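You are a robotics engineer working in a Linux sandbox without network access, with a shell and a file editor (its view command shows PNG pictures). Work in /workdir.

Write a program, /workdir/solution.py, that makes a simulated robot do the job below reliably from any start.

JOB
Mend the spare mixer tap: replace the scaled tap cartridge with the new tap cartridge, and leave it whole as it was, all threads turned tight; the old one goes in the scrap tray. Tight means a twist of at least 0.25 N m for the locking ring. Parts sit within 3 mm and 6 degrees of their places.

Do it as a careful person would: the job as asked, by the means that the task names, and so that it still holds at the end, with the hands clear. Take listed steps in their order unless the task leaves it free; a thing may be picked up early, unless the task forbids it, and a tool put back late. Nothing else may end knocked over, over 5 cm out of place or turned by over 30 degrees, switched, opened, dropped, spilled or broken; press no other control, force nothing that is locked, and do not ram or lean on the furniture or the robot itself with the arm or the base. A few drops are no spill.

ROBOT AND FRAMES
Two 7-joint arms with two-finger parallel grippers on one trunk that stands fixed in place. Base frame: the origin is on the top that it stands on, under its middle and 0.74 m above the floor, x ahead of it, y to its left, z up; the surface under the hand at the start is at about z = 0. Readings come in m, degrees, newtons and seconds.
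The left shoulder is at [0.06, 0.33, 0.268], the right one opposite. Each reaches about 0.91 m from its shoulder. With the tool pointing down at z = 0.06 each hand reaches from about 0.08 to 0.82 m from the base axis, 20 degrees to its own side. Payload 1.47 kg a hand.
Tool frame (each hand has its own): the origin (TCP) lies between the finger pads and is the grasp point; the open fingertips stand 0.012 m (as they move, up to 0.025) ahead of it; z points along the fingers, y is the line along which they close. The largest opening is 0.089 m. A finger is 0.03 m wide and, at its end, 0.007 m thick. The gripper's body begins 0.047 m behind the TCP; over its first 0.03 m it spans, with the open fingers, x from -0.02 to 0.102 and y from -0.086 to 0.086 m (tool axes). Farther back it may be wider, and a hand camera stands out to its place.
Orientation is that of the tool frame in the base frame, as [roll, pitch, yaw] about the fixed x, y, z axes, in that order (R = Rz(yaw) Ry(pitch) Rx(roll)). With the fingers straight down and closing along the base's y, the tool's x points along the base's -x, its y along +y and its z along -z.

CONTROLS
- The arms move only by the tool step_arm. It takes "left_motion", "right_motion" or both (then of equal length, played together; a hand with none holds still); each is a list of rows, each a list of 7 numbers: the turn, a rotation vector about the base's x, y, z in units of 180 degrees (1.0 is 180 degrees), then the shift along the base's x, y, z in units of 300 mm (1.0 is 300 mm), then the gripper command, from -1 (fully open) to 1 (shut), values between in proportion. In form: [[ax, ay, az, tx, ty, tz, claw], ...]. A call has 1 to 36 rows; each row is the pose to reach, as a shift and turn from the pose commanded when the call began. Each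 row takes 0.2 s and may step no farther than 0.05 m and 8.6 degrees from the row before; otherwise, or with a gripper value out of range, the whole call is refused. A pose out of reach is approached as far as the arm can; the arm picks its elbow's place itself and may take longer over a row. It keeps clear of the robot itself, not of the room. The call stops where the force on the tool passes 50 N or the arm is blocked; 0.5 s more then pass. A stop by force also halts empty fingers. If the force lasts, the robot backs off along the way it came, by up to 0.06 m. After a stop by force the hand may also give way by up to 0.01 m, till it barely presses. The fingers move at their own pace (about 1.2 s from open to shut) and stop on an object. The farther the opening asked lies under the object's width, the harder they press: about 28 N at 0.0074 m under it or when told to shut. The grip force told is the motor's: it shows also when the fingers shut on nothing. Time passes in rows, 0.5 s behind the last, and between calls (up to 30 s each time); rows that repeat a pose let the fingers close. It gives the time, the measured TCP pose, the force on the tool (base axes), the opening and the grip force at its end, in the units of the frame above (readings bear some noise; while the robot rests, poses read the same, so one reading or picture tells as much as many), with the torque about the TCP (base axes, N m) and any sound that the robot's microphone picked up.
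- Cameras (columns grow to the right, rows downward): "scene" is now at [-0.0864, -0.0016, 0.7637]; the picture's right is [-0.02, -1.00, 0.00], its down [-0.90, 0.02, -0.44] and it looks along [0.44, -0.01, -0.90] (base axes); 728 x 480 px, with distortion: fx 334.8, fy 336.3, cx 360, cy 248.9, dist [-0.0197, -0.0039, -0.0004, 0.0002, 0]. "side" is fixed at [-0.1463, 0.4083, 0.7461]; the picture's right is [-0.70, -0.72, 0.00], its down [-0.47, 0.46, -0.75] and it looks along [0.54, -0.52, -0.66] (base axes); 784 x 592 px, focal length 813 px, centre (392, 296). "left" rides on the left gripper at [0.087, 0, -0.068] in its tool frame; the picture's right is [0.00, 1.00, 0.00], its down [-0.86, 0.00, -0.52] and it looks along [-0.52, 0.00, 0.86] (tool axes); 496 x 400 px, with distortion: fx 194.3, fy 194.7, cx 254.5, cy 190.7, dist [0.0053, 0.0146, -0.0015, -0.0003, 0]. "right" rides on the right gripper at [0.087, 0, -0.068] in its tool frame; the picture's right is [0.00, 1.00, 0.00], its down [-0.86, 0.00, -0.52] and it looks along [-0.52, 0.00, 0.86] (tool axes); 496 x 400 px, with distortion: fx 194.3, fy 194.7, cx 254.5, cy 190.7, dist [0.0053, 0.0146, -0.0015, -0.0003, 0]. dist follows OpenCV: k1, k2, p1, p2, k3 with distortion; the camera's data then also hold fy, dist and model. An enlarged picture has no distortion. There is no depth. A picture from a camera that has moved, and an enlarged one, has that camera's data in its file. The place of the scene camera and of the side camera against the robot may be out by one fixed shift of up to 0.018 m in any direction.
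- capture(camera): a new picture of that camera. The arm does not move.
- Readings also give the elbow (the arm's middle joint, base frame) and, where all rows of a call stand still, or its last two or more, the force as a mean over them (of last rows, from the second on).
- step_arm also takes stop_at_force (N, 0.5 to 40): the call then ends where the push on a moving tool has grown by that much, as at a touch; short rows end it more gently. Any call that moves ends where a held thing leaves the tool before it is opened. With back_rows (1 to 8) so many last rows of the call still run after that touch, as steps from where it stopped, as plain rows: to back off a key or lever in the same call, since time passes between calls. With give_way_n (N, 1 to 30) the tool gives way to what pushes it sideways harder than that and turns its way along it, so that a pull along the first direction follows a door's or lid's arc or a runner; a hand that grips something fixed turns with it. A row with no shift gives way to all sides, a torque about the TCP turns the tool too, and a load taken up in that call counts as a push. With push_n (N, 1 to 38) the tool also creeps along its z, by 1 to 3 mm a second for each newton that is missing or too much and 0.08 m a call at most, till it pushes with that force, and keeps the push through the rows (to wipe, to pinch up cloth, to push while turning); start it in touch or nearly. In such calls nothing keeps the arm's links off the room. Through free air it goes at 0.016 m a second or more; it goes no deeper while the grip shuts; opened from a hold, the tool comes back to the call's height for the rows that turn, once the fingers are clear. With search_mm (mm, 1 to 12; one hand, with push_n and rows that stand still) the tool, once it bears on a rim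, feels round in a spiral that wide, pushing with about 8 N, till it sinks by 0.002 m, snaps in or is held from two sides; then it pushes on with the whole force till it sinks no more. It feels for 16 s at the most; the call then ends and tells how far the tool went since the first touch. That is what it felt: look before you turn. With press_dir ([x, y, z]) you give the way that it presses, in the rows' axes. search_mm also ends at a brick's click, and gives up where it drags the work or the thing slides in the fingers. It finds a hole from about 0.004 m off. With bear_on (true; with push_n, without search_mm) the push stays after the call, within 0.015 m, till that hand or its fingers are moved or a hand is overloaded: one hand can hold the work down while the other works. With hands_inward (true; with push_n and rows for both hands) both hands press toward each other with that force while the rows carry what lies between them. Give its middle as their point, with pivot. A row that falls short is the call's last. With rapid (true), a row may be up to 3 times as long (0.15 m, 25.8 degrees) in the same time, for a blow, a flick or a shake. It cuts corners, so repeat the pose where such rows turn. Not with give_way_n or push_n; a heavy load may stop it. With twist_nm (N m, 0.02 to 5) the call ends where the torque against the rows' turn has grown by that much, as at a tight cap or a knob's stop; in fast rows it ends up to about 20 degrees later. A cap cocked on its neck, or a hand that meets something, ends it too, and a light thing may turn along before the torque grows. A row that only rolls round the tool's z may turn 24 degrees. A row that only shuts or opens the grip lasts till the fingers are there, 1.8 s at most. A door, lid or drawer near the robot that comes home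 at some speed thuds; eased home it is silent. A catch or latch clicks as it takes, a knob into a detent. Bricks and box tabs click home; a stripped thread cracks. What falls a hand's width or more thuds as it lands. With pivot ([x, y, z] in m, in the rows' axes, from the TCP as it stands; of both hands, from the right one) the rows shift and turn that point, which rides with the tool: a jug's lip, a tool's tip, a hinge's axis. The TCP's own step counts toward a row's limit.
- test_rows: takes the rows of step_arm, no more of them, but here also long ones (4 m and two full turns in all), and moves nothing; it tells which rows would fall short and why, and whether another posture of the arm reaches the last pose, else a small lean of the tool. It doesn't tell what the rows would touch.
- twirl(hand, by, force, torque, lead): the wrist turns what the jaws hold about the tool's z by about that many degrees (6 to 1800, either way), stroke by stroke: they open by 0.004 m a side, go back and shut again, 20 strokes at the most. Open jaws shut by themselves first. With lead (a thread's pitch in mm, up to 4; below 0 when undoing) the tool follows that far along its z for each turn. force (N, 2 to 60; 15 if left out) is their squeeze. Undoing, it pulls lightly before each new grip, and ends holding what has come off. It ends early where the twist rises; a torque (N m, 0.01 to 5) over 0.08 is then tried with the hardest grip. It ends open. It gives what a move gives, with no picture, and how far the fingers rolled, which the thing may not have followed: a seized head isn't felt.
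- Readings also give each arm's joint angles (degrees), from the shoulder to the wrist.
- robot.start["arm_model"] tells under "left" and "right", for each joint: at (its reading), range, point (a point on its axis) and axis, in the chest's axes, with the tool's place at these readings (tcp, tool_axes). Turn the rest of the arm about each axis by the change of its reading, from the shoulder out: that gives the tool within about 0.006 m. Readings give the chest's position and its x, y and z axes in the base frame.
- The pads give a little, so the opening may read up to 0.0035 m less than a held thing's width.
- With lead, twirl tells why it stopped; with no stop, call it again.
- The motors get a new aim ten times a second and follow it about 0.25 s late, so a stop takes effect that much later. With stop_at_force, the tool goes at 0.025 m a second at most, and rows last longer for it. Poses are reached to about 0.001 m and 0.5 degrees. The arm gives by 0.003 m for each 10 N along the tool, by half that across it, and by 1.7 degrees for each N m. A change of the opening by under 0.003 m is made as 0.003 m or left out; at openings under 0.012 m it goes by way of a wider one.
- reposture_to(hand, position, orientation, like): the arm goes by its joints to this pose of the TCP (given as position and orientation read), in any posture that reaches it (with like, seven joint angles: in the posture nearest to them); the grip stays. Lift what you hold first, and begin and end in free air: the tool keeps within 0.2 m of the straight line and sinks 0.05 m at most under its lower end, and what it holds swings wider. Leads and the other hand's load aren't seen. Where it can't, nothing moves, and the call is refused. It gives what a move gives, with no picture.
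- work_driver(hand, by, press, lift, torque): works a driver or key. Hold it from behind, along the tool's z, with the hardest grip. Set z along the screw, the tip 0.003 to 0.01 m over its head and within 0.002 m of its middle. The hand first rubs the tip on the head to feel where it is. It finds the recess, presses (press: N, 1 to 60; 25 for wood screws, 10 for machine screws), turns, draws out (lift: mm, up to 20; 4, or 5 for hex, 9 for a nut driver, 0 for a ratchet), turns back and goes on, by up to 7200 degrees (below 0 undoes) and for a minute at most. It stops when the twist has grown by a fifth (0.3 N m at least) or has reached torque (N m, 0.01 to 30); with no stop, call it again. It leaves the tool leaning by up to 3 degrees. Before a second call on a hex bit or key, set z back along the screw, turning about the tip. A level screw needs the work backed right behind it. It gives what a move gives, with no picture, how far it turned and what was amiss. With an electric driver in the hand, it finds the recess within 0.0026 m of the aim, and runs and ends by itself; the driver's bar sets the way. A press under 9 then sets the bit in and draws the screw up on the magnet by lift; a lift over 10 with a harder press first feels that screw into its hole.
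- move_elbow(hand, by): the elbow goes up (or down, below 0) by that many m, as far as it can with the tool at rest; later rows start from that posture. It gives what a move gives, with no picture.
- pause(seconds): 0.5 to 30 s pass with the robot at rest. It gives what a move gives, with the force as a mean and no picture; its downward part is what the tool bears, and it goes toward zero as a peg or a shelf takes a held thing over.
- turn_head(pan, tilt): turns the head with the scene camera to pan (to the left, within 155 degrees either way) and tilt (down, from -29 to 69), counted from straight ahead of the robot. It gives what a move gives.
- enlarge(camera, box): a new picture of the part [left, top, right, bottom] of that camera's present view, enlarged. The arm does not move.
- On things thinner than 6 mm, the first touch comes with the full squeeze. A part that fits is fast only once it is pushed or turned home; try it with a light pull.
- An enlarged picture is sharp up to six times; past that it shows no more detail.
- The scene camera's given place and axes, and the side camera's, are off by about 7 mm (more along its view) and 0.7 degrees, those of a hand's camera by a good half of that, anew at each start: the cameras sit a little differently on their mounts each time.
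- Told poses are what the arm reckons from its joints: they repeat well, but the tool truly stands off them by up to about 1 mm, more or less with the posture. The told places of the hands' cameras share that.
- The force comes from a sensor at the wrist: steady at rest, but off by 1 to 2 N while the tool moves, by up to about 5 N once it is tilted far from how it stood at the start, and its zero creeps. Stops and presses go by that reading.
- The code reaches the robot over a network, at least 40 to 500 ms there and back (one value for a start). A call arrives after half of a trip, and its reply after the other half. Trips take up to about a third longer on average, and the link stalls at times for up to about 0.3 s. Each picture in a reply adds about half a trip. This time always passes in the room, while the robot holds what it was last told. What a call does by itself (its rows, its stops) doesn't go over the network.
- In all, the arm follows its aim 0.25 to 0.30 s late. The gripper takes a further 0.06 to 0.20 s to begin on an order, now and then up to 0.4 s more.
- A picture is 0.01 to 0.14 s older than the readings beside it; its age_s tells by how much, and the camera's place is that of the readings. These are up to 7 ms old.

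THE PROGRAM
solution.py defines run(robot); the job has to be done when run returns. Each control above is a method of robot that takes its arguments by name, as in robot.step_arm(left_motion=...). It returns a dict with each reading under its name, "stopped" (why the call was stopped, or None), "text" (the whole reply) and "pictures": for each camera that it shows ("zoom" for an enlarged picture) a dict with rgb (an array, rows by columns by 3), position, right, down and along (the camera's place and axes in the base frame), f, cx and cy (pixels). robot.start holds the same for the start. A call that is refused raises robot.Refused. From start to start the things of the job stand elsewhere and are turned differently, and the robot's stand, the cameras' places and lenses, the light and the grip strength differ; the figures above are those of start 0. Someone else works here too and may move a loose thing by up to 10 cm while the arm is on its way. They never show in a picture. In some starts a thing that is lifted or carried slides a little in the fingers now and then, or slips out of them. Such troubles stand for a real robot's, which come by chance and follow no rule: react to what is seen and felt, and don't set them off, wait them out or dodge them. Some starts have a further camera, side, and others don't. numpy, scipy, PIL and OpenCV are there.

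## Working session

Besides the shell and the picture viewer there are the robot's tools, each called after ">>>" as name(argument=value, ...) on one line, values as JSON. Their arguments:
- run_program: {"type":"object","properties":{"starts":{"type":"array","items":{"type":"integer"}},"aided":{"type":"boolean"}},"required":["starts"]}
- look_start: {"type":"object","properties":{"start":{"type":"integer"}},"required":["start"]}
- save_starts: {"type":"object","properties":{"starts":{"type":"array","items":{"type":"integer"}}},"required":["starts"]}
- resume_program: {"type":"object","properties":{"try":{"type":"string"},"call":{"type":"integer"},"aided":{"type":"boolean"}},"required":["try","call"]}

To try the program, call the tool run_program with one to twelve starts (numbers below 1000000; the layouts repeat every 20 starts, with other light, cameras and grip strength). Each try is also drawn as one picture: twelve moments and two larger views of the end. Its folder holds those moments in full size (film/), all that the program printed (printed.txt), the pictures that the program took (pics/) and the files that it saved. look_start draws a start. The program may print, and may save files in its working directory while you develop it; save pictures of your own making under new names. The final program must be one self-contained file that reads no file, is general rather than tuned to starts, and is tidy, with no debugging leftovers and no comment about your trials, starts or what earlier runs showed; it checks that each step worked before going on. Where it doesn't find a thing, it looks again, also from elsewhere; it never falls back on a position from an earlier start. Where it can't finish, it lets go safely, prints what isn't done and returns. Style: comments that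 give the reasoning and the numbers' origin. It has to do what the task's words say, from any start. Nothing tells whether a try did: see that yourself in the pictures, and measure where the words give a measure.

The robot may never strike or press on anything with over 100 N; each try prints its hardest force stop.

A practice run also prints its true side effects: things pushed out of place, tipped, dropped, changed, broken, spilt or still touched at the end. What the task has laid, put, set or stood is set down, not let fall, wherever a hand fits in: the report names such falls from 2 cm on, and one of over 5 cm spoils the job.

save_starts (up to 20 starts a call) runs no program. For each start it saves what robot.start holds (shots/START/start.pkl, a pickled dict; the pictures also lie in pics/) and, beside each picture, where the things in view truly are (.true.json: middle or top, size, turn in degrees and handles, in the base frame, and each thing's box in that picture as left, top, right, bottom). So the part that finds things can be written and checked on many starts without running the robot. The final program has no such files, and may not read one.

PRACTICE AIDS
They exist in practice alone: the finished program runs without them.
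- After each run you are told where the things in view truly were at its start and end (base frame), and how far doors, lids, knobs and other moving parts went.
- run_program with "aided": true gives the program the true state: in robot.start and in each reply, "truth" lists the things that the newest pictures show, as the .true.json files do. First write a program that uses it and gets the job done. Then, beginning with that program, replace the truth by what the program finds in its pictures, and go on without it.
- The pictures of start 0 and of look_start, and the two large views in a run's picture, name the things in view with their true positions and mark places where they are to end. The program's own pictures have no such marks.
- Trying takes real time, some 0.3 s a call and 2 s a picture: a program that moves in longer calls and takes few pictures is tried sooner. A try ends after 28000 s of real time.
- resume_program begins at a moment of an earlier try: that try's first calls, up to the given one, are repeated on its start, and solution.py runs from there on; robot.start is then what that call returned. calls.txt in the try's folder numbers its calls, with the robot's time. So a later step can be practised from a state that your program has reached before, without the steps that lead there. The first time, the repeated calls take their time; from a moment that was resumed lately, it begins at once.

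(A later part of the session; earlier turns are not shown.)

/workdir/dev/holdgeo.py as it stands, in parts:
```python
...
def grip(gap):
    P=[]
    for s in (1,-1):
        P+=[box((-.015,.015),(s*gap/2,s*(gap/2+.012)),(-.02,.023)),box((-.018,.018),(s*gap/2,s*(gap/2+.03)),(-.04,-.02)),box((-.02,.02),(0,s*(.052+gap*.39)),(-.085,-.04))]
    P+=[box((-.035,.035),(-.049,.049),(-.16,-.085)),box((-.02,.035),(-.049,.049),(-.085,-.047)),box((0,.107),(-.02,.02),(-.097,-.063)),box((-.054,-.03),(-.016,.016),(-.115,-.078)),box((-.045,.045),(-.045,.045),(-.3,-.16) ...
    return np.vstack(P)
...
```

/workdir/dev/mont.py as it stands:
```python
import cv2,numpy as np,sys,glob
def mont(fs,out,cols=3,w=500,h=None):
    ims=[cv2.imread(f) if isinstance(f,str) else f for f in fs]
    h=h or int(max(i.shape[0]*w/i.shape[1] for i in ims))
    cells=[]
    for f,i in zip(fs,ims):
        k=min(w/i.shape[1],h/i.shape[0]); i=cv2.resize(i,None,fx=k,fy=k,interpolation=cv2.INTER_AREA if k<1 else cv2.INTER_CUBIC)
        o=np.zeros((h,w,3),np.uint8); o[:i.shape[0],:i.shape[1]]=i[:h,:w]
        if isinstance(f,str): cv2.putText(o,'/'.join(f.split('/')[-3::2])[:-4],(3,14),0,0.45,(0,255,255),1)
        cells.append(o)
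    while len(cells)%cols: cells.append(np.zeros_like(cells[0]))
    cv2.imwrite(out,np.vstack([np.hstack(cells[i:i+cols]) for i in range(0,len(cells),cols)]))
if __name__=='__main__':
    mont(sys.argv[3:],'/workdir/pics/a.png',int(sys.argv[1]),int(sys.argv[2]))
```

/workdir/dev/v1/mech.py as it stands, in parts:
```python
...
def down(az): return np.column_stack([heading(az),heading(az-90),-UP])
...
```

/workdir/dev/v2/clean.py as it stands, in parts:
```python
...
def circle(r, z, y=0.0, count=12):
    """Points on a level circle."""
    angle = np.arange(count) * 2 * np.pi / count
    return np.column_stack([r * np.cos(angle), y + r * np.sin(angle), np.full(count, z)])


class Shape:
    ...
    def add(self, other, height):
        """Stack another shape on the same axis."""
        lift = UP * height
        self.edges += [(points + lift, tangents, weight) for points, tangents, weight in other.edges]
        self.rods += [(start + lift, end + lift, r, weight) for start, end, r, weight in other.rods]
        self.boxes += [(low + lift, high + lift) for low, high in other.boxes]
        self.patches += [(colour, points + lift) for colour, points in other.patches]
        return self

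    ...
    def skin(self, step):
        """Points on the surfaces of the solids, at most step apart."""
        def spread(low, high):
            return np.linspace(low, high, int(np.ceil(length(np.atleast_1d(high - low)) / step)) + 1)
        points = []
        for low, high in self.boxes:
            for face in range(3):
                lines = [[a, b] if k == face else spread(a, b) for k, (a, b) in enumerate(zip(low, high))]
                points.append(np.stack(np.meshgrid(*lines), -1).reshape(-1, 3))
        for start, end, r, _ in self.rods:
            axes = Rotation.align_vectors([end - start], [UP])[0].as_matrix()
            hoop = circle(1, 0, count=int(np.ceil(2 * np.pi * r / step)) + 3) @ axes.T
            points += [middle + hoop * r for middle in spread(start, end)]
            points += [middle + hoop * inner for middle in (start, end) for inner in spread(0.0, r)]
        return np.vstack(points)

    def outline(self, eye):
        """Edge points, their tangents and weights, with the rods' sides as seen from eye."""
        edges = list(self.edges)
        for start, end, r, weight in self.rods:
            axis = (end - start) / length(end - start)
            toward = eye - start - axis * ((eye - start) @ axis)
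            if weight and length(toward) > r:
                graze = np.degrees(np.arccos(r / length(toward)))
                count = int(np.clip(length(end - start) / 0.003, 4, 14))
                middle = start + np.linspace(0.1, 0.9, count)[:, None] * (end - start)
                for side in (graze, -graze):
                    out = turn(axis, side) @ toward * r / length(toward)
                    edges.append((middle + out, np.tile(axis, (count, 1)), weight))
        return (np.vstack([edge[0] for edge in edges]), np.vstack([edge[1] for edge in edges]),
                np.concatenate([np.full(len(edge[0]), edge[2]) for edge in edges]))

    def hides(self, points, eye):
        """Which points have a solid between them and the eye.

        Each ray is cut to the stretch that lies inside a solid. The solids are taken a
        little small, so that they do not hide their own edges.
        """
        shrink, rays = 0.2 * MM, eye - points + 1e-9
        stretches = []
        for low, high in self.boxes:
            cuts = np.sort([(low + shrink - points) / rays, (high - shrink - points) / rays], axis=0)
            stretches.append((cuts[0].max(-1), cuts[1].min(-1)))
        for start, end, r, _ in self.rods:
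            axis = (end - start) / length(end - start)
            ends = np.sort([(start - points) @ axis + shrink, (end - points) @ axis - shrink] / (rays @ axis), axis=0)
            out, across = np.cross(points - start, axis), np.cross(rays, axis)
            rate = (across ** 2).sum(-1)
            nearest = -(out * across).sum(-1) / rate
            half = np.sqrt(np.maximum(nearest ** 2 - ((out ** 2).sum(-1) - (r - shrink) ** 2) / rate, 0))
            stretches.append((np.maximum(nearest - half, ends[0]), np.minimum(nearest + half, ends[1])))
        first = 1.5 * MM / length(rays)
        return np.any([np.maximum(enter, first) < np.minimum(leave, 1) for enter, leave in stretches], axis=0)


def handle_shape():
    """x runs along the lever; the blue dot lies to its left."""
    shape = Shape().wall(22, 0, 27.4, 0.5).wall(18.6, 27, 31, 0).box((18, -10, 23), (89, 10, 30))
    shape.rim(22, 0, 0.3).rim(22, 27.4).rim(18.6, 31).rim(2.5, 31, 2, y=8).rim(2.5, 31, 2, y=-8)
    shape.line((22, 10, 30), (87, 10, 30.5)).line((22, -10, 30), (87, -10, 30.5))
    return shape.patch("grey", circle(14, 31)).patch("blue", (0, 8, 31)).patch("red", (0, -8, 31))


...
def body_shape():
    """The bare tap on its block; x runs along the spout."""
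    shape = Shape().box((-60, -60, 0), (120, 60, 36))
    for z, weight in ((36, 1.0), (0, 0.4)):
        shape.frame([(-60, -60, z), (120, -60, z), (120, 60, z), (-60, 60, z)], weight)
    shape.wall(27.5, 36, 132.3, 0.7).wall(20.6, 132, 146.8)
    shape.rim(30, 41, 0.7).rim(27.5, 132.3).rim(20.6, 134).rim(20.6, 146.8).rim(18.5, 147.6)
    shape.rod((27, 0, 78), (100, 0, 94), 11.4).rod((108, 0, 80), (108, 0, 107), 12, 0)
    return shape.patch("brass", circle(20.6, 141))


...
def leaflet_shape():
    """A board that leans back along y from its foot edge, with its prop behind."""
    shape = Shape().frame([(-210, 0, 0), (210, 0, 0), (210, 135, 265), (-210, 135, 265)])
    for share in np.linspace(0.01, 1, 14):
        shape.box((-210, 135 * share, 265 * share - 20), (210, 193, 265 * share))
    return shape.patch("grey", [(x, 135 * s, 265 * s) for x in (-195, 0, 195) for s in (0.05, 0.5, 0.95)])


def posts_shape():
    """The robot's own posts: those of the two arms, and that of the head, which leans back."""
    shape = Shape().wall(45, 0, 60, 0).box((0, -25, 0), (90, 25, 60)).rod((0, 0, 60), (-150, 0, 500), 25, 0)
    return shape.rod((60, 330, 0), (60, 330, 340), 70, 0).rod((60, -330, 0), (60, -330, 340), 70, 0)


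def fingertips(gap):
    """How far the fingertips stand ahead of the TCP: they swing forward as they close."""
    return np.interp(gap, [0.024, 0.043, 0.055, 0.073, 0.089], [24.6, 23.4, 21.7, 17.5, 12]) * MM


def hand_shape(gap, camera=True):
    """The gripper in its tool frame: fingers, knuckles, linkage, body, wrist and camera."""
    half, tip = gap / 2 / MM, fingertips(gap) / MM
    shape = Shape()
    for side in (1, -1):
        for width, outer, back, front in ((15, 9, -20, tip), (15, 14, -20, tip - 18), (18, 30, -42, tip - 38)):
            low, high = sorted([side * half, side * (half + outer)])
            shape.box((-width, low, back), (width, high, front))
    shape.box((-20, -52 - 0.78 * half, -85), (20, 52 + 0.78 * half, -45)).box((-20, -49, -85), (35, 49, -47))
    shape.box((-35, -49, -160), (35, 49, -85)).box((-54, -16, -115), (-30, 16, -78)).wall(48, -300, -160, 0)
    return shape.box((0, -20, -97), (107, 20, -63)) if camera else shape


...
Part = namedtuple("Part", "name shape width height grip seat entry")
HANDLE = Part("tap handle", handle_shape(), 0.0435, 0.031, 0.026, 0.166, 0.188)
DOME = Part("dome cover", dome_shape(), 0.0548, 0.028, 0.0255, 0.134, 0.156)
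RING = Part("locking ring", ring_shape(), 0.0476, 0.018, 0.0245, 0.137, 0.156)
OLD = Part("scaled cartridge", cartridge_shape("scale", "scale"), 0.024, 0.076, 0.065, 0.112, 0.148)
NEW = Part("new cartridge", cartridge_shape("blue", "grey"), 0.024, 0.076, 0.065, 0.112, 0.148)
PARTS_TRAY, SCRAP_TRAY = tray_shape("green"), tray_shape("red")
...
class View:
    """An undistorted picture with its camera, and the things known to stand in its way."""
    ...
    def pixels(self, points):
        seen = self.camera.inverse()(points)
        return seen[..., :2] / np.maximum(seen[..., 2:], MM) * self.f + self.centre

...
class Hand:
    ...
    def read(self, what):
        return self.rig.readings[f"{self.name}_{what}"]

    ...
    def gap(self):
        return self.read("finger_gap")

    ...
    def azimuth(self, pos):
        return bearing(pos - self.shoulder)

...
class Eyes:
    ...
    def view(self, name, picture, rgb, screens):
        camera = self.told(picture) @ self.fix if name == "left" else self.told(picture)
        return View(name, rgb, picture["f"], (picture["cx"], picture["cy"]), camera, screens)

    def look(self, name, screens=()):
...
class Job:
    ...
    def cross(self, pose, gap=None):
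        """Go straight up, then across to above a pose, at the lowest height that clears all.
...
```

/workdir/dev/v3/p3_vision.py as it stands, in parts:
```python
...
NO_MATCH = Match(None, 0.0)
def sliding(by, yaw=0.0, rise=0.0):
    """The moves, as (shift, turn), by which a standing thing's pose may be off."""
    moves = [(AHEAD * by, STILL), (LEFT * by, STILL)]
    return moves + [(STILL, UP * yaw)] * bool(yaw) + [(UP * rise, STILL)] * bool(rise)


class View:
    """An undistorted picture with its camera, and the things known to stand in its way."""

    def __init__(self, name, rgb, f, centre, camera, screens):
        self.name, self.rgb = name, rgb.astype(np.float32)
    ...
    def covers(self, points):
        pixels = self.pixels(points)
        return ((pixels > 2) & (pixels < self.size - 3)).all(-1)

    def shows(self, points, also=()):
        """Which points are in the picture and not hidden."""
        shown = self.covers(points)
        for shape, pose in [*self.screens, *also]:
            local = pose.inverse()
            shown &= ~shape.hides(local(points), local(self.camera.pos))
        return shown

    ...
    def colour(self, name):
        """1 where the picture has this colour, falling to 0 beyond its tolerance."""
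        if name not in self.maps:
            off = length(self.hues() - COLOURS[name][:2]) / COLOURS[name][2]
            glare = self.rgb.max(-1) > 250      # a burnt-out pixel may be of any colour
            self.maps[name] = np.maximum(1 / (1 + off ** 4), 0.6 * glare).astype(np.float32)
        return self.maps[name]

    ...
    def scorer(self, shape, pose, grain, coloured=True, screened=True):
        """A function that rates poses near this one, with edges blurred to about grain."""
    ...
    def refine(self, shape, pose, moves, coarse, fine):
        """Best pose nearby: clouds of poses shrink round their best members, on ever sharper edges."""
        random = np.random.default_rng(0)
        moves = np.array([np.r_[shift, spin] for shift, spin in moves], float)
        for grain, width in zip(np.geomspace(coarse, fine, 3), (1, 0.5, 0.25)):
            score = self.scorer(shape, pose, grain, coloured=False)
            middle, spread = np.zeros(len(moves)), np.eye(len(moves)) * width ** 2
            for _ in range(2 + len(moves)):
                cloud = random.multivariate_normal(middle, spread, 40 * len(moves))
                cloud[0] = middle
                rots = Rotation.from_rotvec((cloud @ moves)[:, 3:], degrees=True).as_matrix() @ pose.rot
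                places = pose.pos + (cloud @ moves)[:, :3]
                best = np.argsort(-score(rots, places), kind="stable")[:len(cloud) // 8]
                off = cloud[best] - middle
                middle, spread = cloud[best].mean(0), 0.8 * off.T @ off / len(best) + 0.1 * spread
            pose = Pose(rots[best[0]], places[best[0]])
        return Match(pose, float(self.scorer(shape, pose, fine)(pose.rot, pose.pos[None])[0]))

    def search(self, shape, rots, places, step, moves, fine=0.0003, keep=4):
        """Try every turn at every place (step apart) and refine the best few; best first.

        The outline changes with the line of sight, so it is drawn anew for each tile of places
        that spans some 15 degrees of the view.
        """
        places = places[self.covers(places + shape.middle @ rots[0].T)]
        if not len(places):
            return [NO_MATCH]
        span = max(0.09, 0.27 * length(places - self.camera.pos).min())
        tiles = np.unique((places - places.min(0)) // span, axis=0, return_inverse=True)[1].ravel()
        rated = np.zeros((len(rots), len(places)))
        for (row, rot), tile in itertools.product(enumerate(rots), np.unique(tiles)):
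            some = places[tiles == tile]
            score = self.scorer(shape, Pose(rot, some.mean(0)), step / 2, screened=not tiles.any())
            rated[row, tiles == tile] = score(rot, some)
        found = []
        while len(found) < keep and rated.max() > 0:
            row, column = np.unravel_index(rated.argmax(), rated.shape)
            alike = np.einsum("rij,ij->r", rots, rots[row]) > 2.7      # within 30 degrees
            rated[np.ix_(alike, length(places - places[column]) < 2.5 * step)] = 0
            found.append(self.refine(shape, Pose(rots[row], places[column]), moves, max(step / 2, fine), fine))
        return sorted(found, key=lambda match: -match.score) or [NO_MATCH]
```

View /workdir/pics/a.png

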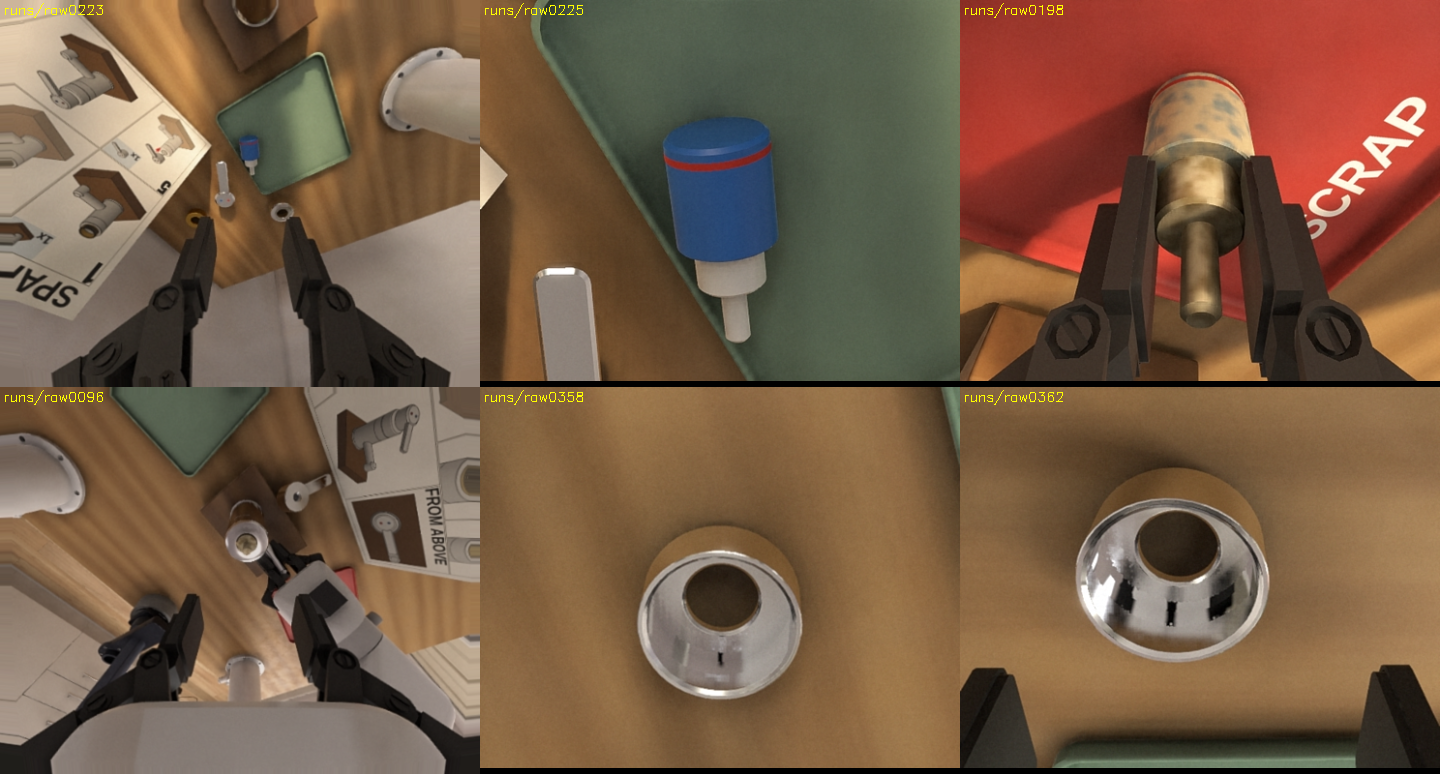

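```bash
cd /workdir/dev/v3
cat > p1_base.py <<'EOF'
"""Replace the cartridge of a mixer tap.

The handle, the dome cover, the locking ring and the old cartridge come off in that order, and
the parts go back on in reverse with the new cartridge. The left hand does the work. The right
one holds the loose-standing tap down while parts are pulled off, and helps to turn over a part
that has fallen on its head. Things are found by matching their known shapes to pictures, and
are measured again just before each grip. A step that goes wrong is taken up again from what a
new look shows.
"""
import functools
import heapq
import itertools
from collections import namedtuple

import cv2
import numpy as np
from scipy import ndimage
from scipy.optimize import least_squares
from scipy.spatial.transform import Rotation


class Mishap(Exception):
    """A step went wrong; it may be tried again after a new look."""


class Failed(Exception):
    """The job cannot go on."""


# ------------------------------------------------------------------ geometry
# Metres and degrees throughout; only the shapes are written in millimetres.

MM = 0.001
AHEAD, LEFT, UP = np.eye(3)
STILL = np.zeros(3)


def wrap(angle):
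    return (angle + 180) % 360 - 180


def heading(azimuth):
    return np.array([np.cos(np.radians(azimuth)), np.sin(np.radians(azimuth)), 0])


def bearing(vector):
    return float(np.degrees(np.arctan2(vector[1], vector[0])))


def length(vectors):
    return np.linalg.norm(vectors, axis=-1)


def apart(a, b):
    """Distance as seen from above."""
    return length((a - b)[..., :2])


def at(xy, z):
    return np.array([xy[0], xy[1], z])


def turn(axis, angle):
    return Rotation.from_rotvec(np.asarray(axis, float) * angle, degrees=True).as_matrix()


def pointing_down(azimuth):
    """Tool axes with the fingers down and the hand camera out toward this azimuth."""
    return np.column_stack([heading(azimuth), heading(azimuth - 90), -UP])


def grid(centre, reach, step):
    """Level square of points round a centre."""
    line = np.arange(-round(reach / step), round(reach / step) + 1) * step
    return centre + np.stack(np.meshgrid(line, line, [0]), -1).reshape(-1, 3)


class Pose:
    """A frame: its axes as columns, and its origin. Called on points, it carries them outward."""

    def __init__(self, rot, pos=STILL):
        self.rot, self.pos = rot, pos

    def __matmul__(self, other):
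        return Pose(self.rot @ other.rot, self.rot @ other.pos + self.pos)

    def __call__(self, points):
        return points @ self.rot.T + self.pos

    def inverse(self):
        return Pose(self.rot.T, -self.pos @ self.rot)

    def shifted(self, shift):
        return Pose(self.rot, self.pos + shift)

    def raised_to(self, height):
        return Pose(self.rot, at(self.pos, max(height, self.pos[2])))

    def turn_to(self, other):
        """Rotation vector, in the outer frame, that gives this frame the other's axes."""
        return Rotation.from_matrix(other.rot @ self.rot.T).as_rotvec(degrees=True)

    def is_near(self, other, distance, angle):
        return length(other.pos - self.pos) < distance and length(self.turn_to(other)) < angle

    @property
    def yaw(self):
        return bearing(self.rot[:, 0])

    @property
    def tilt(self):
        """Angle between the z axis and straight up."""
        return float(np.degrees(np.arccos(np.clip(self.rot[2, 2], -1, 1))))

    @property
    def lean(self):
        """Of a tool: the rotation vector that swings its fingers out from straight down."""
        return heading(bearing(self.rot[:, 2]) - 90) * (180 - self.tilt)

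    @property
    def plumb_yaw(self):
        """Of a tool: its yaw once the fingers are swung back to straight down."""
        return bearing(turn(self.lean, -1) @ self.rot[:, 0])

    def back(self, distance):
        """Of a tool: drawn back along its fingers."""
        return self.shifted(-distance * self.rot[:, 2])


def upright(pos=STILL, yaw=0.0):
    return Pose(turn(UP, yaw), pos)


def yaws(start, stop, step):
    return [upright(yaw=yaw) for yaw in np.arange(start, stop, step)]
EOF
cat > p2_shapes.py <<'EOF'


# -------------------------------------------------------------------- shapes
# Sizes are measured in enlarged pictures of the things, and checked against the finger gap.

# Colours as (log red/green, log blue/green, tolerance). Such ratios hardly change with the light.
COLOURS = {
    "green": (-0.16, -0.15, 0.14), "red": (0.90, -0.09, 0.45), "blue": (-0.50, 0.45, 0.50),
    "grey": (0.06, -0.04, 0.17), "brass": (0.27, -0.86, 0.32), "scale": (0.14, -0.26, 0.22),
}


def circle(r, z, y=0.0, count=12):
    """Points on a level circle."""
    angle = np.arange(count) * 2 * np.pi / count
    return np.column_stack([r * np.cos(angle), y + r * np.sin(angle), np.full(count, z)])


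class Shape:
    """A rigid thing as a camera sees it: edges, solids and patches of colour."""

    def __init__(self):
        self.edges = []     # (points, tangents, weight): edges fixed on the thing
        self.rods = []      # (start, end, radius, bore, weight): solid, with sides that show as edges
        self.boxes = []     # (low corner, high corner): solid
        self.patches = []   # (colour, points)
        self.skins = {}

    def rim(self, r, z, weight=1.0, y=0.0):
        count = int(np.clip(2 * r, 10, 36))
        tangents = np.cross(UP, circle(1, 0, count=count))
        self.edges.append((circle(r, z, y, count) * MM, tangents, weight))
        return self

    def line(self, start, end, weight=1.0):
        along = np.subtract(end, start)
        points = start + np.linspace(0.06, 0.94, 14)[:, None] * along
        self.edges.append((points * MM, np.tile(along / length(along), (14, 1)), weight))
        return self

    def frame(self, corners, weight=1.0):
        for start, end in zip(corners, np.roll(corners, 1, axis=0)):
            self.line(start, end, weight)
        return self

    def rod(self, start, end, r, weight=1.0, bore=0.0):
        self.rods.append((np.multiply(start, MM), np.multiply(end, MM), r * MM, bore * MM, weight))
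        return self

    def wall(self, r, bottom, top, weight=1.0, bore=0.0):
        return self.rod((0, 0, bottom), (0, 0, top), r, weight, bore)

    def box(self, low, high):
        self.boxes.append((np.multiply(low, MM), np.multiply(high, MM)))
        return self

    def patch(self, colour, *points):
        self.patches.append((colour, np.vstack(points) * MM))
        return self

    def add(self, other, height):
        """Stack another shape on the same axis."""
        lift = UP * height
        self.edges += [(points + lift, tangents, weight) for points, tangents, weight in other.edges]
        self.rods += [(start + lift, end + lift, *rest) for start, end, *rest in other.rods]
        self.boxes += [(low + lift, high + lift) for low, high in other.boxes]
        self.patches += [(colour, points + lift) for colour, points in other.patches]
        return self

    @functools.cached_property
    def middle(self):
        points = np.vstack([edge[0] for edge in self.edges])
        return (points.min(0) + points.max(0)) / 2

    @functools.cached_property
    def extent(self):
        return length(np.ptp(np.vstack([edge[0] for edge in self.edges]), axis=0))

    def skin(self, step=0.004):
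        """Points on the surfaces of the solids, at most step apart."""
        def spread(low, high):
            return np.linspace(low, high, int(np.ceil(length(np.atleast_1d(high - low)) / step)) + 1)
        if step not in self.skins:
            points = []
            for (low, high), face in itertools.product(self.boxes, range(3)):
                lines = [[a, b] if k == face else spread(a, b) for k, (a, b) in enumerate(zip(low, high))]
                points.append(np.stack(np.meshgrid(*lines), -1).reshape(-1, 3))
            for start, end, r, bore, _ in self.rods:
                axes = Rotation.align_vectors([end - start], [UP])[0].as_matrix()
                hoop = circle(1, 0, count=int(np.ceil(2 * np.pi * r / step)) + 3) @ axes.T
                points += [middle + hoop * r for middle in spread(start, end)]
                points += [middle + hoop * inner for middle in (start, end) for inner in spread(bore, r)]
            self.skins[step] = np.vstack(points)
        return self.skins[step]

    def resting(self, rot):
        """The pose with these axes that has the middle over the origin and the lowest point at height 0."""
        return Pose(rot, -at(rot @ self.middle, (self.skin() @ rot[2]).min()))

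    def touches(self, points, margin):
        """Whether any point comes this near to one of the boxes."""
        return any(((points > low - margin) & (points < high + margin)).all(-1).any() for low, high in self.boxes)

    def outline(self, eye):
        """Edge points, their tangents and weights, with the rods' sides as seen from eye."""
        edges = list(self.edges)
        for start, end, r, _, weight in self.rods:
            axis = (end - start) / length(end - start)
            toward = eye - start - axis * ((eye - start) @ axis)
            if weight and length(toward) > r:
                graze = np.degrees(np.arccos(r / length(toward)))
                count = int(np.clip(length(end - start) / 0.003, 4, 14))
                middle = start + np.linspace(0.1, 0.9, count)[:, None] * (end - start)
                for side in (graze, -graze):
                    out = turn(axis, side) @ toward * r / length(toward)
                    edges.append((middle + out, np.tile(axis, (count, 1)), weight))
        return (np.vstack([edge[0] for edge in edges]), np.vstack([edge[1] for edge in edges]),
                np.concatenate([np.full(len(edge[0]), edge[2]) for edge in edges]))

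    def hides(self, points, eye):
        """Which points have a solid between them and the eye.

        Each ray is cut to the stretches that lie inside a solid: one for a box, and for a rod one
        on either side of its bore. The solids are taken a little small, so that they do not hide
        their own edges.
        """
        shrink, rays = 0.2 * MM, eye - points + 1e-9
        stretches = []
        for low, high in self.boxes:
            cuts = np.sort([(low + shrink - points) / rays, (high - shrink - points) / rays], axis=0)
            stretches.append((cuts[0].max(-1), cuts[1].min(-1)))
        for start, end, r, bore, _ in self.rods:
            axis = (end - start) / length(end - start)
            ends = [(start - points) @ axis + shrink, (end - points) @ axis - shrink]
            enter, leave = np.sort(ends / (rays @ axis), axis=0)
            out, across = np.cross(points - start, axis), np.cross(rays, axis)
            rate = (across ** 2).sum(-1)
            nearest = -(out * across).sum(-1) / rate
            outer, inner = (np.sqrt(np.maximum(nearest ** 2 - ((out ** 2).sum(-1) - radius ** 2) / rate, 0))
                            for radius in (r - shrink, bore + shrink))
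            for near, far in ((nearest - outer, nearest - inner), (nearest + inner, nearest + outer)):
                stretches.append((np.maximum(near, enter), np.minimum(far, leave)))
        first = 1.5 * MM / length(rays)
        return np.any([np.maximum(enter, first) < np.minimum(leave, 1) for enter, leave in stretches], axis=0)


def handle_shape():
    """x runs along the lever; the blue dot lies to its left."""
    shape = Shape().wall(22, 0, 27.4, 0.5).wall(18.6, 27, 31, 0).box((18, -10, 23), (89, 10, 30))
    shape.rim(22, 0, 0.5).rim(22, 27.4).rim(18.6, 31).rim(4.8, 0, 1.5)
    shape.rim(2.5, 31, 2, y=8).rim(2.5, 31, 2, y=-8)
    for y in (10, -10):
        shape.line((22, y, 30), (87, y, 30.5)).line((22, y, 23), (87, y, 23), 0.5)
    shape.patch("grey", circle(14, 31), circle(14, 0))
    return shape.patch("blue", (0, 8, 31)).patch("red", (0, -8, 31))


def dome_shape():
    shape = Shape().wall(27.5, 0, 22.8, 0.5, bore=25.5).wall(26.1, 22, 26, 0, bore=23)
    shape.wall(25, 25.5, 26.5, 0, bore=13.1).wall(21, 25.5, 27.6, 0, bore=13.1)
    shape.rim(27.5, 0, 0.5).rim(27.5, 22.8, 0.5).rim(26.1, 26).rim(13.1, 27.6, 1.5)
    shape.rim(25.5, 0).rim(13.1, 25.5)
    return shape.patch("grey", circle(18, 28), circle(18, 25))


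def ring_shape():
    shape = Shape().wall(24, 0, 16.5, bore=20.6).wall(22, 15, 18, 0, bore=12.6)
    shape.rim(24, 0).rim(24, 16.5, 0.5).rim(23.2, 17.6, 0.5).rim(12.6, 18).rim(20.6, 0).rim(12.6, 15, 0.5)
    return shape.patch("brass", circle(18.5, 18), circle(24, 8), circle(17, 15))


def cartridge_shape(body, head):
    shape = Shape().wall(17.5, 0, 37).wall(12, 36, 52.5).wall(10, 52, 54, 0).wall(4.5, 53, 74.4)
    shape.rim(17.5, 0.5).rim(17.5, 6.2).rim(17.5, 37).rim(12, 37.5).rim(12, 52.5).rim(11, 54.2)
    shape.rim(4.5, 74.5, 2).rim(3, 76)
    shape.patch(body, circle(17.5, 15), circle(17.5, 28), circle(15, 37))
    return shape.patch(head, circle(8.5, 54), circle(12, 47))


def body_shape():
    """The bare tap on its block; x runs along the spout."""
    shape = Shape().box((-60, -60, 0), (120, 60, 36))
    for z, weight in ((36, 1.0), (0, 0.4)):
        shape.frame([(-60, -60, z), (120, -60, z), (120, 60, z), (-60, 60, z)], weight)
    shape.wall(27.5, 36, 132.3, 0.7).wall(20.6, 132, 146.8)
    shape.rim(30, 41, 0.7).rim(27.5, 132.3).rim(20.6, 134).rim(20.6, 146.8).rim(18.5, 147.6)
    shape.rod((27, 0, 78), (100, 0, 94), 11.4).rod((108, 0, 80), (108, 0, 107), 12, 0)
    return shape.patch("brass", circle(20.6, 141))


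def tray_shape(colour):
    shape = Shape().frame([(100, 100, 12), (100, -100, 12), (-100, -100, 12), (-100, 100, 12)])
    for low, high in ((-100, -93), (93, 100)):
        shape.box((low, -100, 0), (high, 100, 12)).box((-100, low, 0), (100, high, 12))
    return shape.patch(colour, grid(UP * 4, 80, 40))


def leaflet_shape():
    """A board that leans back along y from its foot edge, with its prop behind."""
    shape = Shape().frame([(-210, 0, 0), (210, 0, 0), (210, 135, 265), (-210, 135, 265)])
    for share in np.linspace(0.01, 1, 27):
        shape.box((-210, 135 * share, 265 * share - 10), (210, 193, 265 * share))
    return shape.patch("grey", [(x, 135 * s, 265 * s) for x in (-195, 0, 195) for s in (0.05, 0.5, 0.95)])


def posts_shape():
    """The robot's own posts: those of the two arms, and that of the head, which leans back."""
    shape = Shape().wall(45, 0, 60, 0).box((0, -25, 0), (90, 25, 60)).rod((0, 0, 60), (-150, 0, 500), 25, 0)
    return shape.rod((60, 330, 0), (60, 330, 340), 70, 0).rod((60, -330, 0), (60, -330, 340), 70, 0)


def fingertips(gap):
    """How far the fingertips stand ahead of the TCP: they swing forward as they close."""
    return np.interp(gap, [0.024, 0.043, 0.055, 0.073, 0.089], [24.6, 23.4, 21.7, 17.5, 12]) * MM


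@functools.cache
def hand_shape(gap, camera=True):
    """The gripper in its tool frame: fingers, knuckles, linkage, body, wrist and camera."""
    half, tip = gap / 2 / MM, fingertips(gap) / MM
    shape = Shape()
    for side in (1, -1):
        for width, outer, back, front in ((15, 9, -20, tip), (15, 14, -20, tip - 18), (18, 30, -42, tip - 38)):
            low, high = sorted([side * half, side * (half + outer)])
            shape.box((-width, low, back), (width, high, front))
    shape.box((-20, -52 - 0.78 * half, -85), (20, 52 + 0.78 * half, -45)).box((-20, -49, -85), (35, 49, -47))
    shape.box((-35, -49, -160), (35, 49, -85)).box((-54, -16, -115), (-30, 16, -78)).wall(48, -300, -160, 0)
    return shape.box((0, -20, -97), (107, 20, -63)) if camera else shape


def tap_shape(parts):
    shape = body_shape()
    for part in parts:
        shape.add(part.shape, part.seat)
    return shape


PARTS_TRAY, SCRAP_TRAY = tray_shape("green"), tray_shape("red")
LEAFLET, POSTS = leaflet_shape(), posts_shape()
TRAY_FLOOR, BLOCK_TOP = 0.004, 0.036


# --------------------------------------------------------------------- parts

OPEN = 0.089        # the largest finger gap
SLACK = 0.018       # how much wider than a part the fingers open

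# A tool pose, the finger gap there, what the grip is good for, and how much it is disliked.
Grip = namedtuple("Grip", "pose width use cost")
FITTING, STANDING, CARRYING = range(3)


@functools.cache
def hand_points(width):
    """Points on the gripper, both shut on this width and opened from it."""
    return np.vstack([hand_shape(gap).skin(0.012) for gap in (width, min(width + SLACK, OPEN))])


class Part:
    """A part of the tap; its origin is the middle of its bottom.

    width   the finger gap in the square grip from above, with which it is fitted
    reach   height of the TCP in that grip; the fingertips stay 2 to 4 mm clear of the table,
            or of the cartridge's shoulder
    seat    height of the part's bottom on the whole tap
    entry   height of its bottom when it can first touch the tap on its way down
    holds   (point, width, lines to close along), for gripping it when it has fallen
    """

    def __init__(self, name, shape, height, width, reach, seat, entry, holds, is_round=True):
        self.name, self.shape, self.height, self.width, self.reach = name, shape, height, width, reach
        self.seat, self.entry, self.holds, self.is_round = seat, entry, holds, is_round

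    def square_grip(self, azimuth):
        return Grip(Pose(pointing_down(azimuth), UP * self.reach), self.width, FITTING, 0.0)

    @functools.cached_property
    def square_grips(self):
        azimuths = range(0, 360, 15) if self.is_round else (0, 180, 15, -15, 165, 195)     # past the lever
        return [self.square_grip(azimuth) for azimuth in azimuths]

    @functools.cached_property
    def other_grips(self):
        """From all round each hold, deep and shallow, wherever the rest of the part is not in the way.

        The part can be stood up from a grip that keeps the hand above its bottom.
        """
        grips = []
        for point, width, lines in self.holds:
            for line, angle, depth in itertools.product(lines, range(0, 360, 15), (0.004, 0.01, 0.016)):
                along = turn(line, angle) @ (AHEAD if line[2] else UP)
                pose = Pose(np.column_stack([np.cross(line, along), line, along]),
                            np.multiply(point, MM) + along * (depth - fingertips(width)))
                skin = pose.inverse()(self.shape.skin())
                if not any(hand_shape(width + more).touches(skin, 0.002) for more in (0.006, SLACK)):
                    stands = length(pose.lean) < 50 and pose(hand_points(width))[:, 2].min() > 0.002
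                    cost = 1 + 0.003 * length(pose.lean) if stands else 2 + 0.003 * pose.tilt
                    grips.append(Grip(pose, width, STANDING if stands else CARRYING, cost - 20 * depth))
        return grips

    def stances(self, rolls, pitches=(0,)):
        """The part rolled about its x axis and pitched, at every 15 degrees of yaw, on a floor at height 0."""
        rots = []
        for roll, pitch in itertools.product(rolls, (0,) if self.is_round else pitches):
            # A round part's yaw counts only as far as its axis leans over.
            count = 24 * np.sin(np.radians(roll)) + 0.5 if self.is_round else 24
            rots += [turn(UP, yaw) @ turn(LEFT, pitch) @ turn(AHEAD, roll)
                     for yaw in np.linspace(0, 360, max(int(np.ceil(count)), 0), endpoint=False)]
        return [self.shape.resting(rot) for rot in rots]


RADIAL = [heading(azimuth) for azimuth in range(0, 360, 15)]
HANDLE = Part("tap handle", handle_shape(), 0.031, 0.0435, 0.026, 0.166, 0.188, is_round=False,
              holds=[((0, 0, 13), 0.0435, RADIAL), ((0, 0, 15), 0.031, [UP, -UP]),
                     ((44, 0, 26), 0.02, [LEFT, -LEFT]), ((60, 0, 26), 0.02, [LEFT, -LEFT])])
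DOME = Part("dome cover", dome_shape(), 0.028, 0.0548, 0.0255, 0.134, 0.156, [((0, 0, 11), 0.0548, RADIAL)])
RING = Part("locking ring", ring_shape(), 0.018, 0.0476, 0.0245, 0.137, 0.156, [((0, 0, 8), 0.0476, RADIAL)])
OLD, NEW = (Part(name, cartridge_shape(*colours), 0.076, 0.024, 0.065, 0.112, 0.148,
                 [((0, 0, 22), 0.035, RADIAL), ((0, 0, 38), 0.076, [UP, -UP])])
            for name, colours in (("scaled cartridge", ("scale", "scale")), ("new cartridge", ("blue", "grey"))))
EOF
python3 - <<'EOF'
s=open('/workdir/dev/v3/p3_vision.py').read()
def sub(a,b):
    global s
    assert s.count(a)==1,a; s=s.replace(a,b)
s='\n'+s
sub('''    return moves + [(STILL, UP * yaw)] * bool(yaw) + [(UP * rise, STILL)] * bool(rise)
''','''    return moves + [(STILL, UP * yaw)] * bool(yaw) + [(UP * rise, STILL)] * bool(rise)


def tumbling(by, angle, axes=(AHEAD, LEFT, UP)):
    """The same for a thing that may lie any way."""
    return sliding(by, rise=by) + [(STILL, axis * angle) for axis in axes]
''')
sub('''        """Best pose nearby: clouds of poses shrink round their best members, on ever sharper edges."""
        random = np.random.default_rng(0)
''','''        """Best pose nearby: clouds of poses shrink round their best members, on ever sharper edges."""
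        random, pivot = np.random.default_rng(0), UP * shape.middle[2]
''')
sub("places = pose.pos + (cloud @ moves)[:, :3]","places = pose(pivot) - rots @ pivot + (cloud @ moves)[:, :3]")
a=s.index('    def search(')
s=s[:a]+'''    def search(self, shape, stances, places, step, moves, fine=0.0003, keep=4):
        """Try every stance shifted to every place (step apart) and refine the best few; best first.

        The outline changes with the line of sight, so it is drawn anew for each tile of places
        that spans some 15 degrees of the view.
        """
        places = places[self.covers(places + stances[0](shape.middle))]
        if not len(places):
            return [NO_MATCH]
        span = max(0.09, 0.27 * length(places + stances[0].pos - self.camera.pos).min())
        tiles = np.unique((places - places.min(0)) // span, axis=0, return_inverse=True)[1].ravel()
        rated = np.zeros((len(stances), len(places)))
        for (row, stance), tile in itertools.product(enumerate(stances), np.unique(tiles)):
            some = places[tiles == tile]
            score = self.scorer(shape, stance.shifted(some.mean(0)), step / 2, screened=not tiles.any())
            rated[row, tiles == tile] = score(stance.rot, some + stance.pos)
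        found, rots = [], np.array([stance.rot for stance in stances])
        while len(found) < keep and rated.max() > 0:
            row, column = np.unravel_index(rated.argmax(), rated.shape)
            alike = np.einsum("rij,ij->r", rots, rots[row]) > 2.7      # within 30 degrees
            rated[np.ix_(alike, length(places - places[column]) < 2.5 * step)] = 0
            found.append(self.refine(shape, stances[row].shifted(places[column]), moves, max(step / 2, fine), fine))
        return sorted(found, key=lambda match: -match.score) or [NO_MATCH]
'''
open('/workdir/dev/v3/p3_vision.py','w').write(s)
EOF
cat > /tmp/g.py <<'EOF'
import time
for p in ('p1_base','p2_shapes','p3_vision'): exec(open(f'/workdir/dev/v3/{p}.py').read())
for P in (HANDLE,DOME,RING,NEW):
    t=time.time(); g=P.other_grips
    import collections
    print(P.name,len(g),collections.Counter((round(x.width*1000),x.use) for x in g),f'{time.time()-t:.1f}s',len(P.stances((0,90,180,270))),len(P.stances(np.arange(0,360,22.5),(-20,0,20))), collections.Counter(round(length(x.pose.lean)) for x in g if x.use==STANDING))
print(len(hand_points(0.024)))
EOF
python3 /tmp/g.py; grep -n 'search\|refine' /workdir/runs/023_start36/log.txt | sed -n 26,44p | cut -c1-110
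```

```text
tap handle 987 Counter({(44, 2): 617, (20, 2): 125, (31, 2): 116, (20, 1): 77, (44, 1): 52}) 1.3s 96 1152 Counter({30: 40, 15: 40, 0: 32, 45: 17})
dome cover 1728 Counter({(55, 2): 1656, (55, 1): 72}) 1.7s 27 129 Counter({15: 48, 0: 24})
locking ring 1728 Counter({(48, 2): 1704, (48, 1): 24}) 1.1s 27 129 Counter({0: 24})
new cartridge 1800 Counter({(35, 2): 1344, (35, 1): 312, (76, 2): 144}) 1.7s 27 129 Counter({30: 96, 15: 96, 45: 72, 0: 48})
5018
67:  ~ v0036 search <(419.4,256.0,4.0|0.0,0.0) s=0.60> 2nd 0.00 0.1s
68:  ~ v0041 search <(420.3,254.5,4.0|0.0,0.0) s=0.66> 2nd 0.21 0.1s
76:      ~ v0048 refine <(329.8,83.4,0.0|-85.1,0.0) s=0.74>
88:        ~ v0055 search <(329.5,85.0,0.0|-85.1,0.0) s=0.80> 2nd 0.38 0.4s
90:      ~ v0055 search <(329.5,85.0,165.9|-85.1,0.0) s=0.88> 2nd 0.00 0.6s
122:      ~ v0079 search <(329.2,84.1,0.0|-85.3,0.0) s=0.58> 2nd 0.15 2.8s
123:      ~ v0079 search <(319.0,75.7,0.0|-108.4,0.0) s=0.20> 2nd 0.10 3.6s
124:      ~ v0080 refine <(329.2,84.2,0.0|-86.6,0.0) s=0.60>
131:      ~ v0084 search <(329.4,84.7,0.0|-86.6,0.0) s=0.62> 2nd 0.19 0.5s
133:    ~ v0084 search <(329.4,84.7,164.8|56.5,0.0) s=0.05> 2nd 0.00 0.6s
139:      ~ v0088 search <(493.2,29.4,0.0|-99.7,0.0) s=0.26> 2nd 0.17 1.4s
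140:      ~ v0089 refine <(495.0,30.7,0.0|-99.1,0.0) s=0.17>
141:      ~ v0090 refine <(428.0,83.9,0.0|-167.3,0.0) s=0.13>
142:      ~ v0091 refine <(428.7,76.9,0.0|129.9,0.0) s=0.10>
146:      ~ v0096 search <(419.3,61.6,0.0|8.8,0.0) s=0.21> 2nd 0.00 1.4s
147:      ~ v0097 refine <(421.3,61.0,0.0|8.2,0.0) s=0.12>
148:      ~ v0098 refine <(417.6,62.1,0.0|175.5,0.0) s=0.16>
149:      ~ v0099 refine <(417.6,62.1,0.0|103.0,0.0) s=0.11>
152:      ~ v0103 search <(417.7,81.3,0.0|-108.2,0.0) s=0.20> 2nd 0.00 1.3s
```

```bash
cd /workdir/dev/v3; cat > o.py <<'EOF'
import os; os.environ['OMP_NUM_THREADS']='1'
import sys,time,pickle; sys.path.insert(0,'/workdir/dev')
for p in ('p1_base','p2_shapes','p3_vision'): exec(open(f'/workdir/dev/v3/{p}.py').read())
from mont import mont
def load(run,k,screens=()):
    d=pickle.load(open(f'/workdir/runs/{run}/raw{k:04d}.pkl','rb')); im=cv2.imread(f'/workdir/runs/{run}/raw{k:04d}.png')
    v=View(d['name'],im[:,:,::-1],d['f'],d['centre'],Pose(*d['camera']),[(hand_shape(d['gap'],False),Pose(*d['tool'])),*screens]); v.d=d; v.im=im; return v
def draw(v,shape,pose,k=1,col=(0,255,0),im=None):
    if im is None: im=cv2.resize(v.im,None,fx=k,fy=k,interpolation=cv2.INTER_CUBIC)
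    P,T,W=shape.outline(pose.inverse()(v.camera.pos)); ok=v.shows(pose(P),[(shape,pose)])
    for q in v.pixels(pose(P[ok])): cv2.circle(im,tuple(int(a) for a in ((q+0.5)*k-0.5)*16),16,col,-1,cv2.LINE_AA,4)
    return im
def f(m,part=None):
    if m.pose is None: return 'none'
    low=f' low {m.pose(part.shape.skin())[:,2].min()*1000:.1f}' if part else ''
    return f'{np.round(m.pose.pos*1000,1).tolist()} yaw {m.pose.yaw:.0f} tilt {m.pose.tilt:.1f} az {bearing(m.pose.rot[:,2]):.0f} s={m.score:.2f}{low}'
EOF
cat > /tmp/c.py <<'EOF'
exec(open('/workdir/dev/v3/o.py').read())
ims=[]
for run,w,zs,P,near,fl in (('023_start36',96,(97,98),HANDLE,(0.329,0.085),0),('023_start38',356,(358,362),DOME,(0.51,0.279),0),('023_start20',223,(225,224),NEW,(0.339,0.222),0.004)):
    v=load(run,w); t=time.time()
    ms=v.search(P.shape,P.stances((0,90,180,270)),grid(at(near,fl),0.17,0.006),0.006,sliding(0.003,5),0.0015,8)
    print(run,f'{time.time()-t:.1f}s'); [print('  ',f(m)) for m in ms[:4]]
    spot=ms[0].pose(P.shape.middle)
    for z in zs:
        v=load(run,z); t=time.time()
        r=v.search(P.shape,P.stances(np.arange(0,360,22.5),(-20,0,20)),grid(at(spot,fl),0.02,0.004),0.004,tumbling(0.002,8),keep=8)
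        print(' zoom',z,f'{time.time()-t:.1f}s'); [print('    ',f(m,P)) for m in r[:4]]
        if r[0].pose: ims.append(draw(v,P.shape,r[0].pose,2))
mont(ims,'/workdir/pics/a.png',3,520)
EOF
python3 /tmp/c.py
```

```text
023_start36 4.8s
   [420.0, 65.5, 31.0] yaw -8 tilt 180.0 az -98 s=0.56
   [419.9, 65.5, 31.0] yaw 103 tilt 180.0 az 13 s=0.50
   [420.3, 65.0, 31.0] yaw -89 tilt 180.0 az -179 s=0.49
   [420.1, 65.4, 31.0] yaw -42 tilt 180.0 az -132 s=0.44
 zoom 97 5.3s
     [415.6, 74.0, 60.1] yaw -12 tilt 159.4 az -169 s=0.62 low 1.6
     [416.7, 73.5, 59.8] yaw 11 tilt 155.4 az -174 s=0.45 low -4.7
     [416.7, 73.4, 59.5] yaw -52 tilt 155.4 az -174 s=0.42 low 7.7
     [418.7, 66.1, 30.9] yaw 3 tilt 157.6 az -83 s=0.35 low -4.8
 zoom 98 4.9s
     [415.7, 73.6, 59.6] yaw -12 tilt 159.1 az -170 s=0.71 low 0.6
     [416.6, 73.3, 59.6] yaw 14 tilt 155.8 az -175 s=0.56 low -4.5
     [415.6, 74.0, 60.6] yaw -39 tilt 158.9 az -170 s=0.51 low 8.2
     [419.4, 63.8, 23.2] yaw 5 tilt 158.4 az -71 s=0.42 low -12.4
023_start38 1.4s
   [542.6, 349.6, 27.6] yaw -0 tilt 180.0 az -90 s=0.62
   [619.0, 228.7, 27.5] yaw -2 tilt 90.0 az -92 s=0.54
   [637.9, 227.8, 27.5] yaw -1 tilt 90.0 az -91 s=0.48
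   [534.1, 340.8, 27.5] yaw 138 tilt 90.0 az 48 s=0.47
 zoom 358 0.9s
     [540.4, 346.8, 36.3] yaw 73 tilt 178.2 az 41 s=0.69 low 8.1
     [540.2, 346.3, 37.4] yaw -120 tilt 178.4 az 43 s=0.68 low 9.2
     [540.4, 346.7, 36.5] yaw -38 tilt 178.3 az 45 s=0.68 low 8.3
     [540.2, 346.2, 37.6] yaw 142 tilt 178.3 az 39 s=0.68 low 9.4
 zoom 362 1.0s
     [543.9, 349.0, 31.5] yaw -40 tilt 178.1 az 77 s=0.66 low 3.3
     [544.0, 349.1, 31.8] yaw 0 tilt 178.1 az 67 s=0.65 low 3.6
     [544.1, 349.1, 31.9] yaw -70 tilt 178.1 az 65 s=0.65 low 3.7
     [544.0, 349.0, 31.8] yaw -110 tilt 178.2 az 72 s=0.65 low 3.5
023_start20 2.3s
   [347.9, 239.7, 21.5] yaw 155 tilt 90.0 az 65 s=0.60
   [348.8, 244.3, 78.4] yaw -9 tilt 180.0 az -99 s=0.36
   [364.0, 276.4, 4.0] yaw 9 tilt 0.0 az 0 s=0.23
   [353.2, 253.2, 4.0] yaw 8 tilt 0.0 az 0 s=0.18
 zoom 225 1.2s
     [347.5, 240.1, 22.4] yaw 155 tilt 90.8 az 65 s=0.78 low 4.4
     [351.3, 245.3, 66.0] yaw 160 tilt 155.2 az 69 s=0.38 low -3.4
     [350.2, 242.8, 71.6] yaw -18 tilt 155.6 az 66 s=0.38 low 2.0
     [353.9, 252.4, 49.3] yaw 161 tilt 157.3 az 70 s=0.32 low -21.0
 zoom 224 1.1s
     [347.5, 240.0, 22.7] yaw 155 tilt 90.8 az 65 s=0.77 low 4.7
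     [353.7, 250.5, 67.6] yaw -10 tilt 160.5 az 69 s=0.40 low -4.0
     [351.1, 252.4, 52.1] yaw 172 tilt 155.6 az 55 s=0.38 low -17.5
     [347.9, 248.2, 63.4] yaw 143 tilt 150.3 az 57 s=0.31 low -3.5
```

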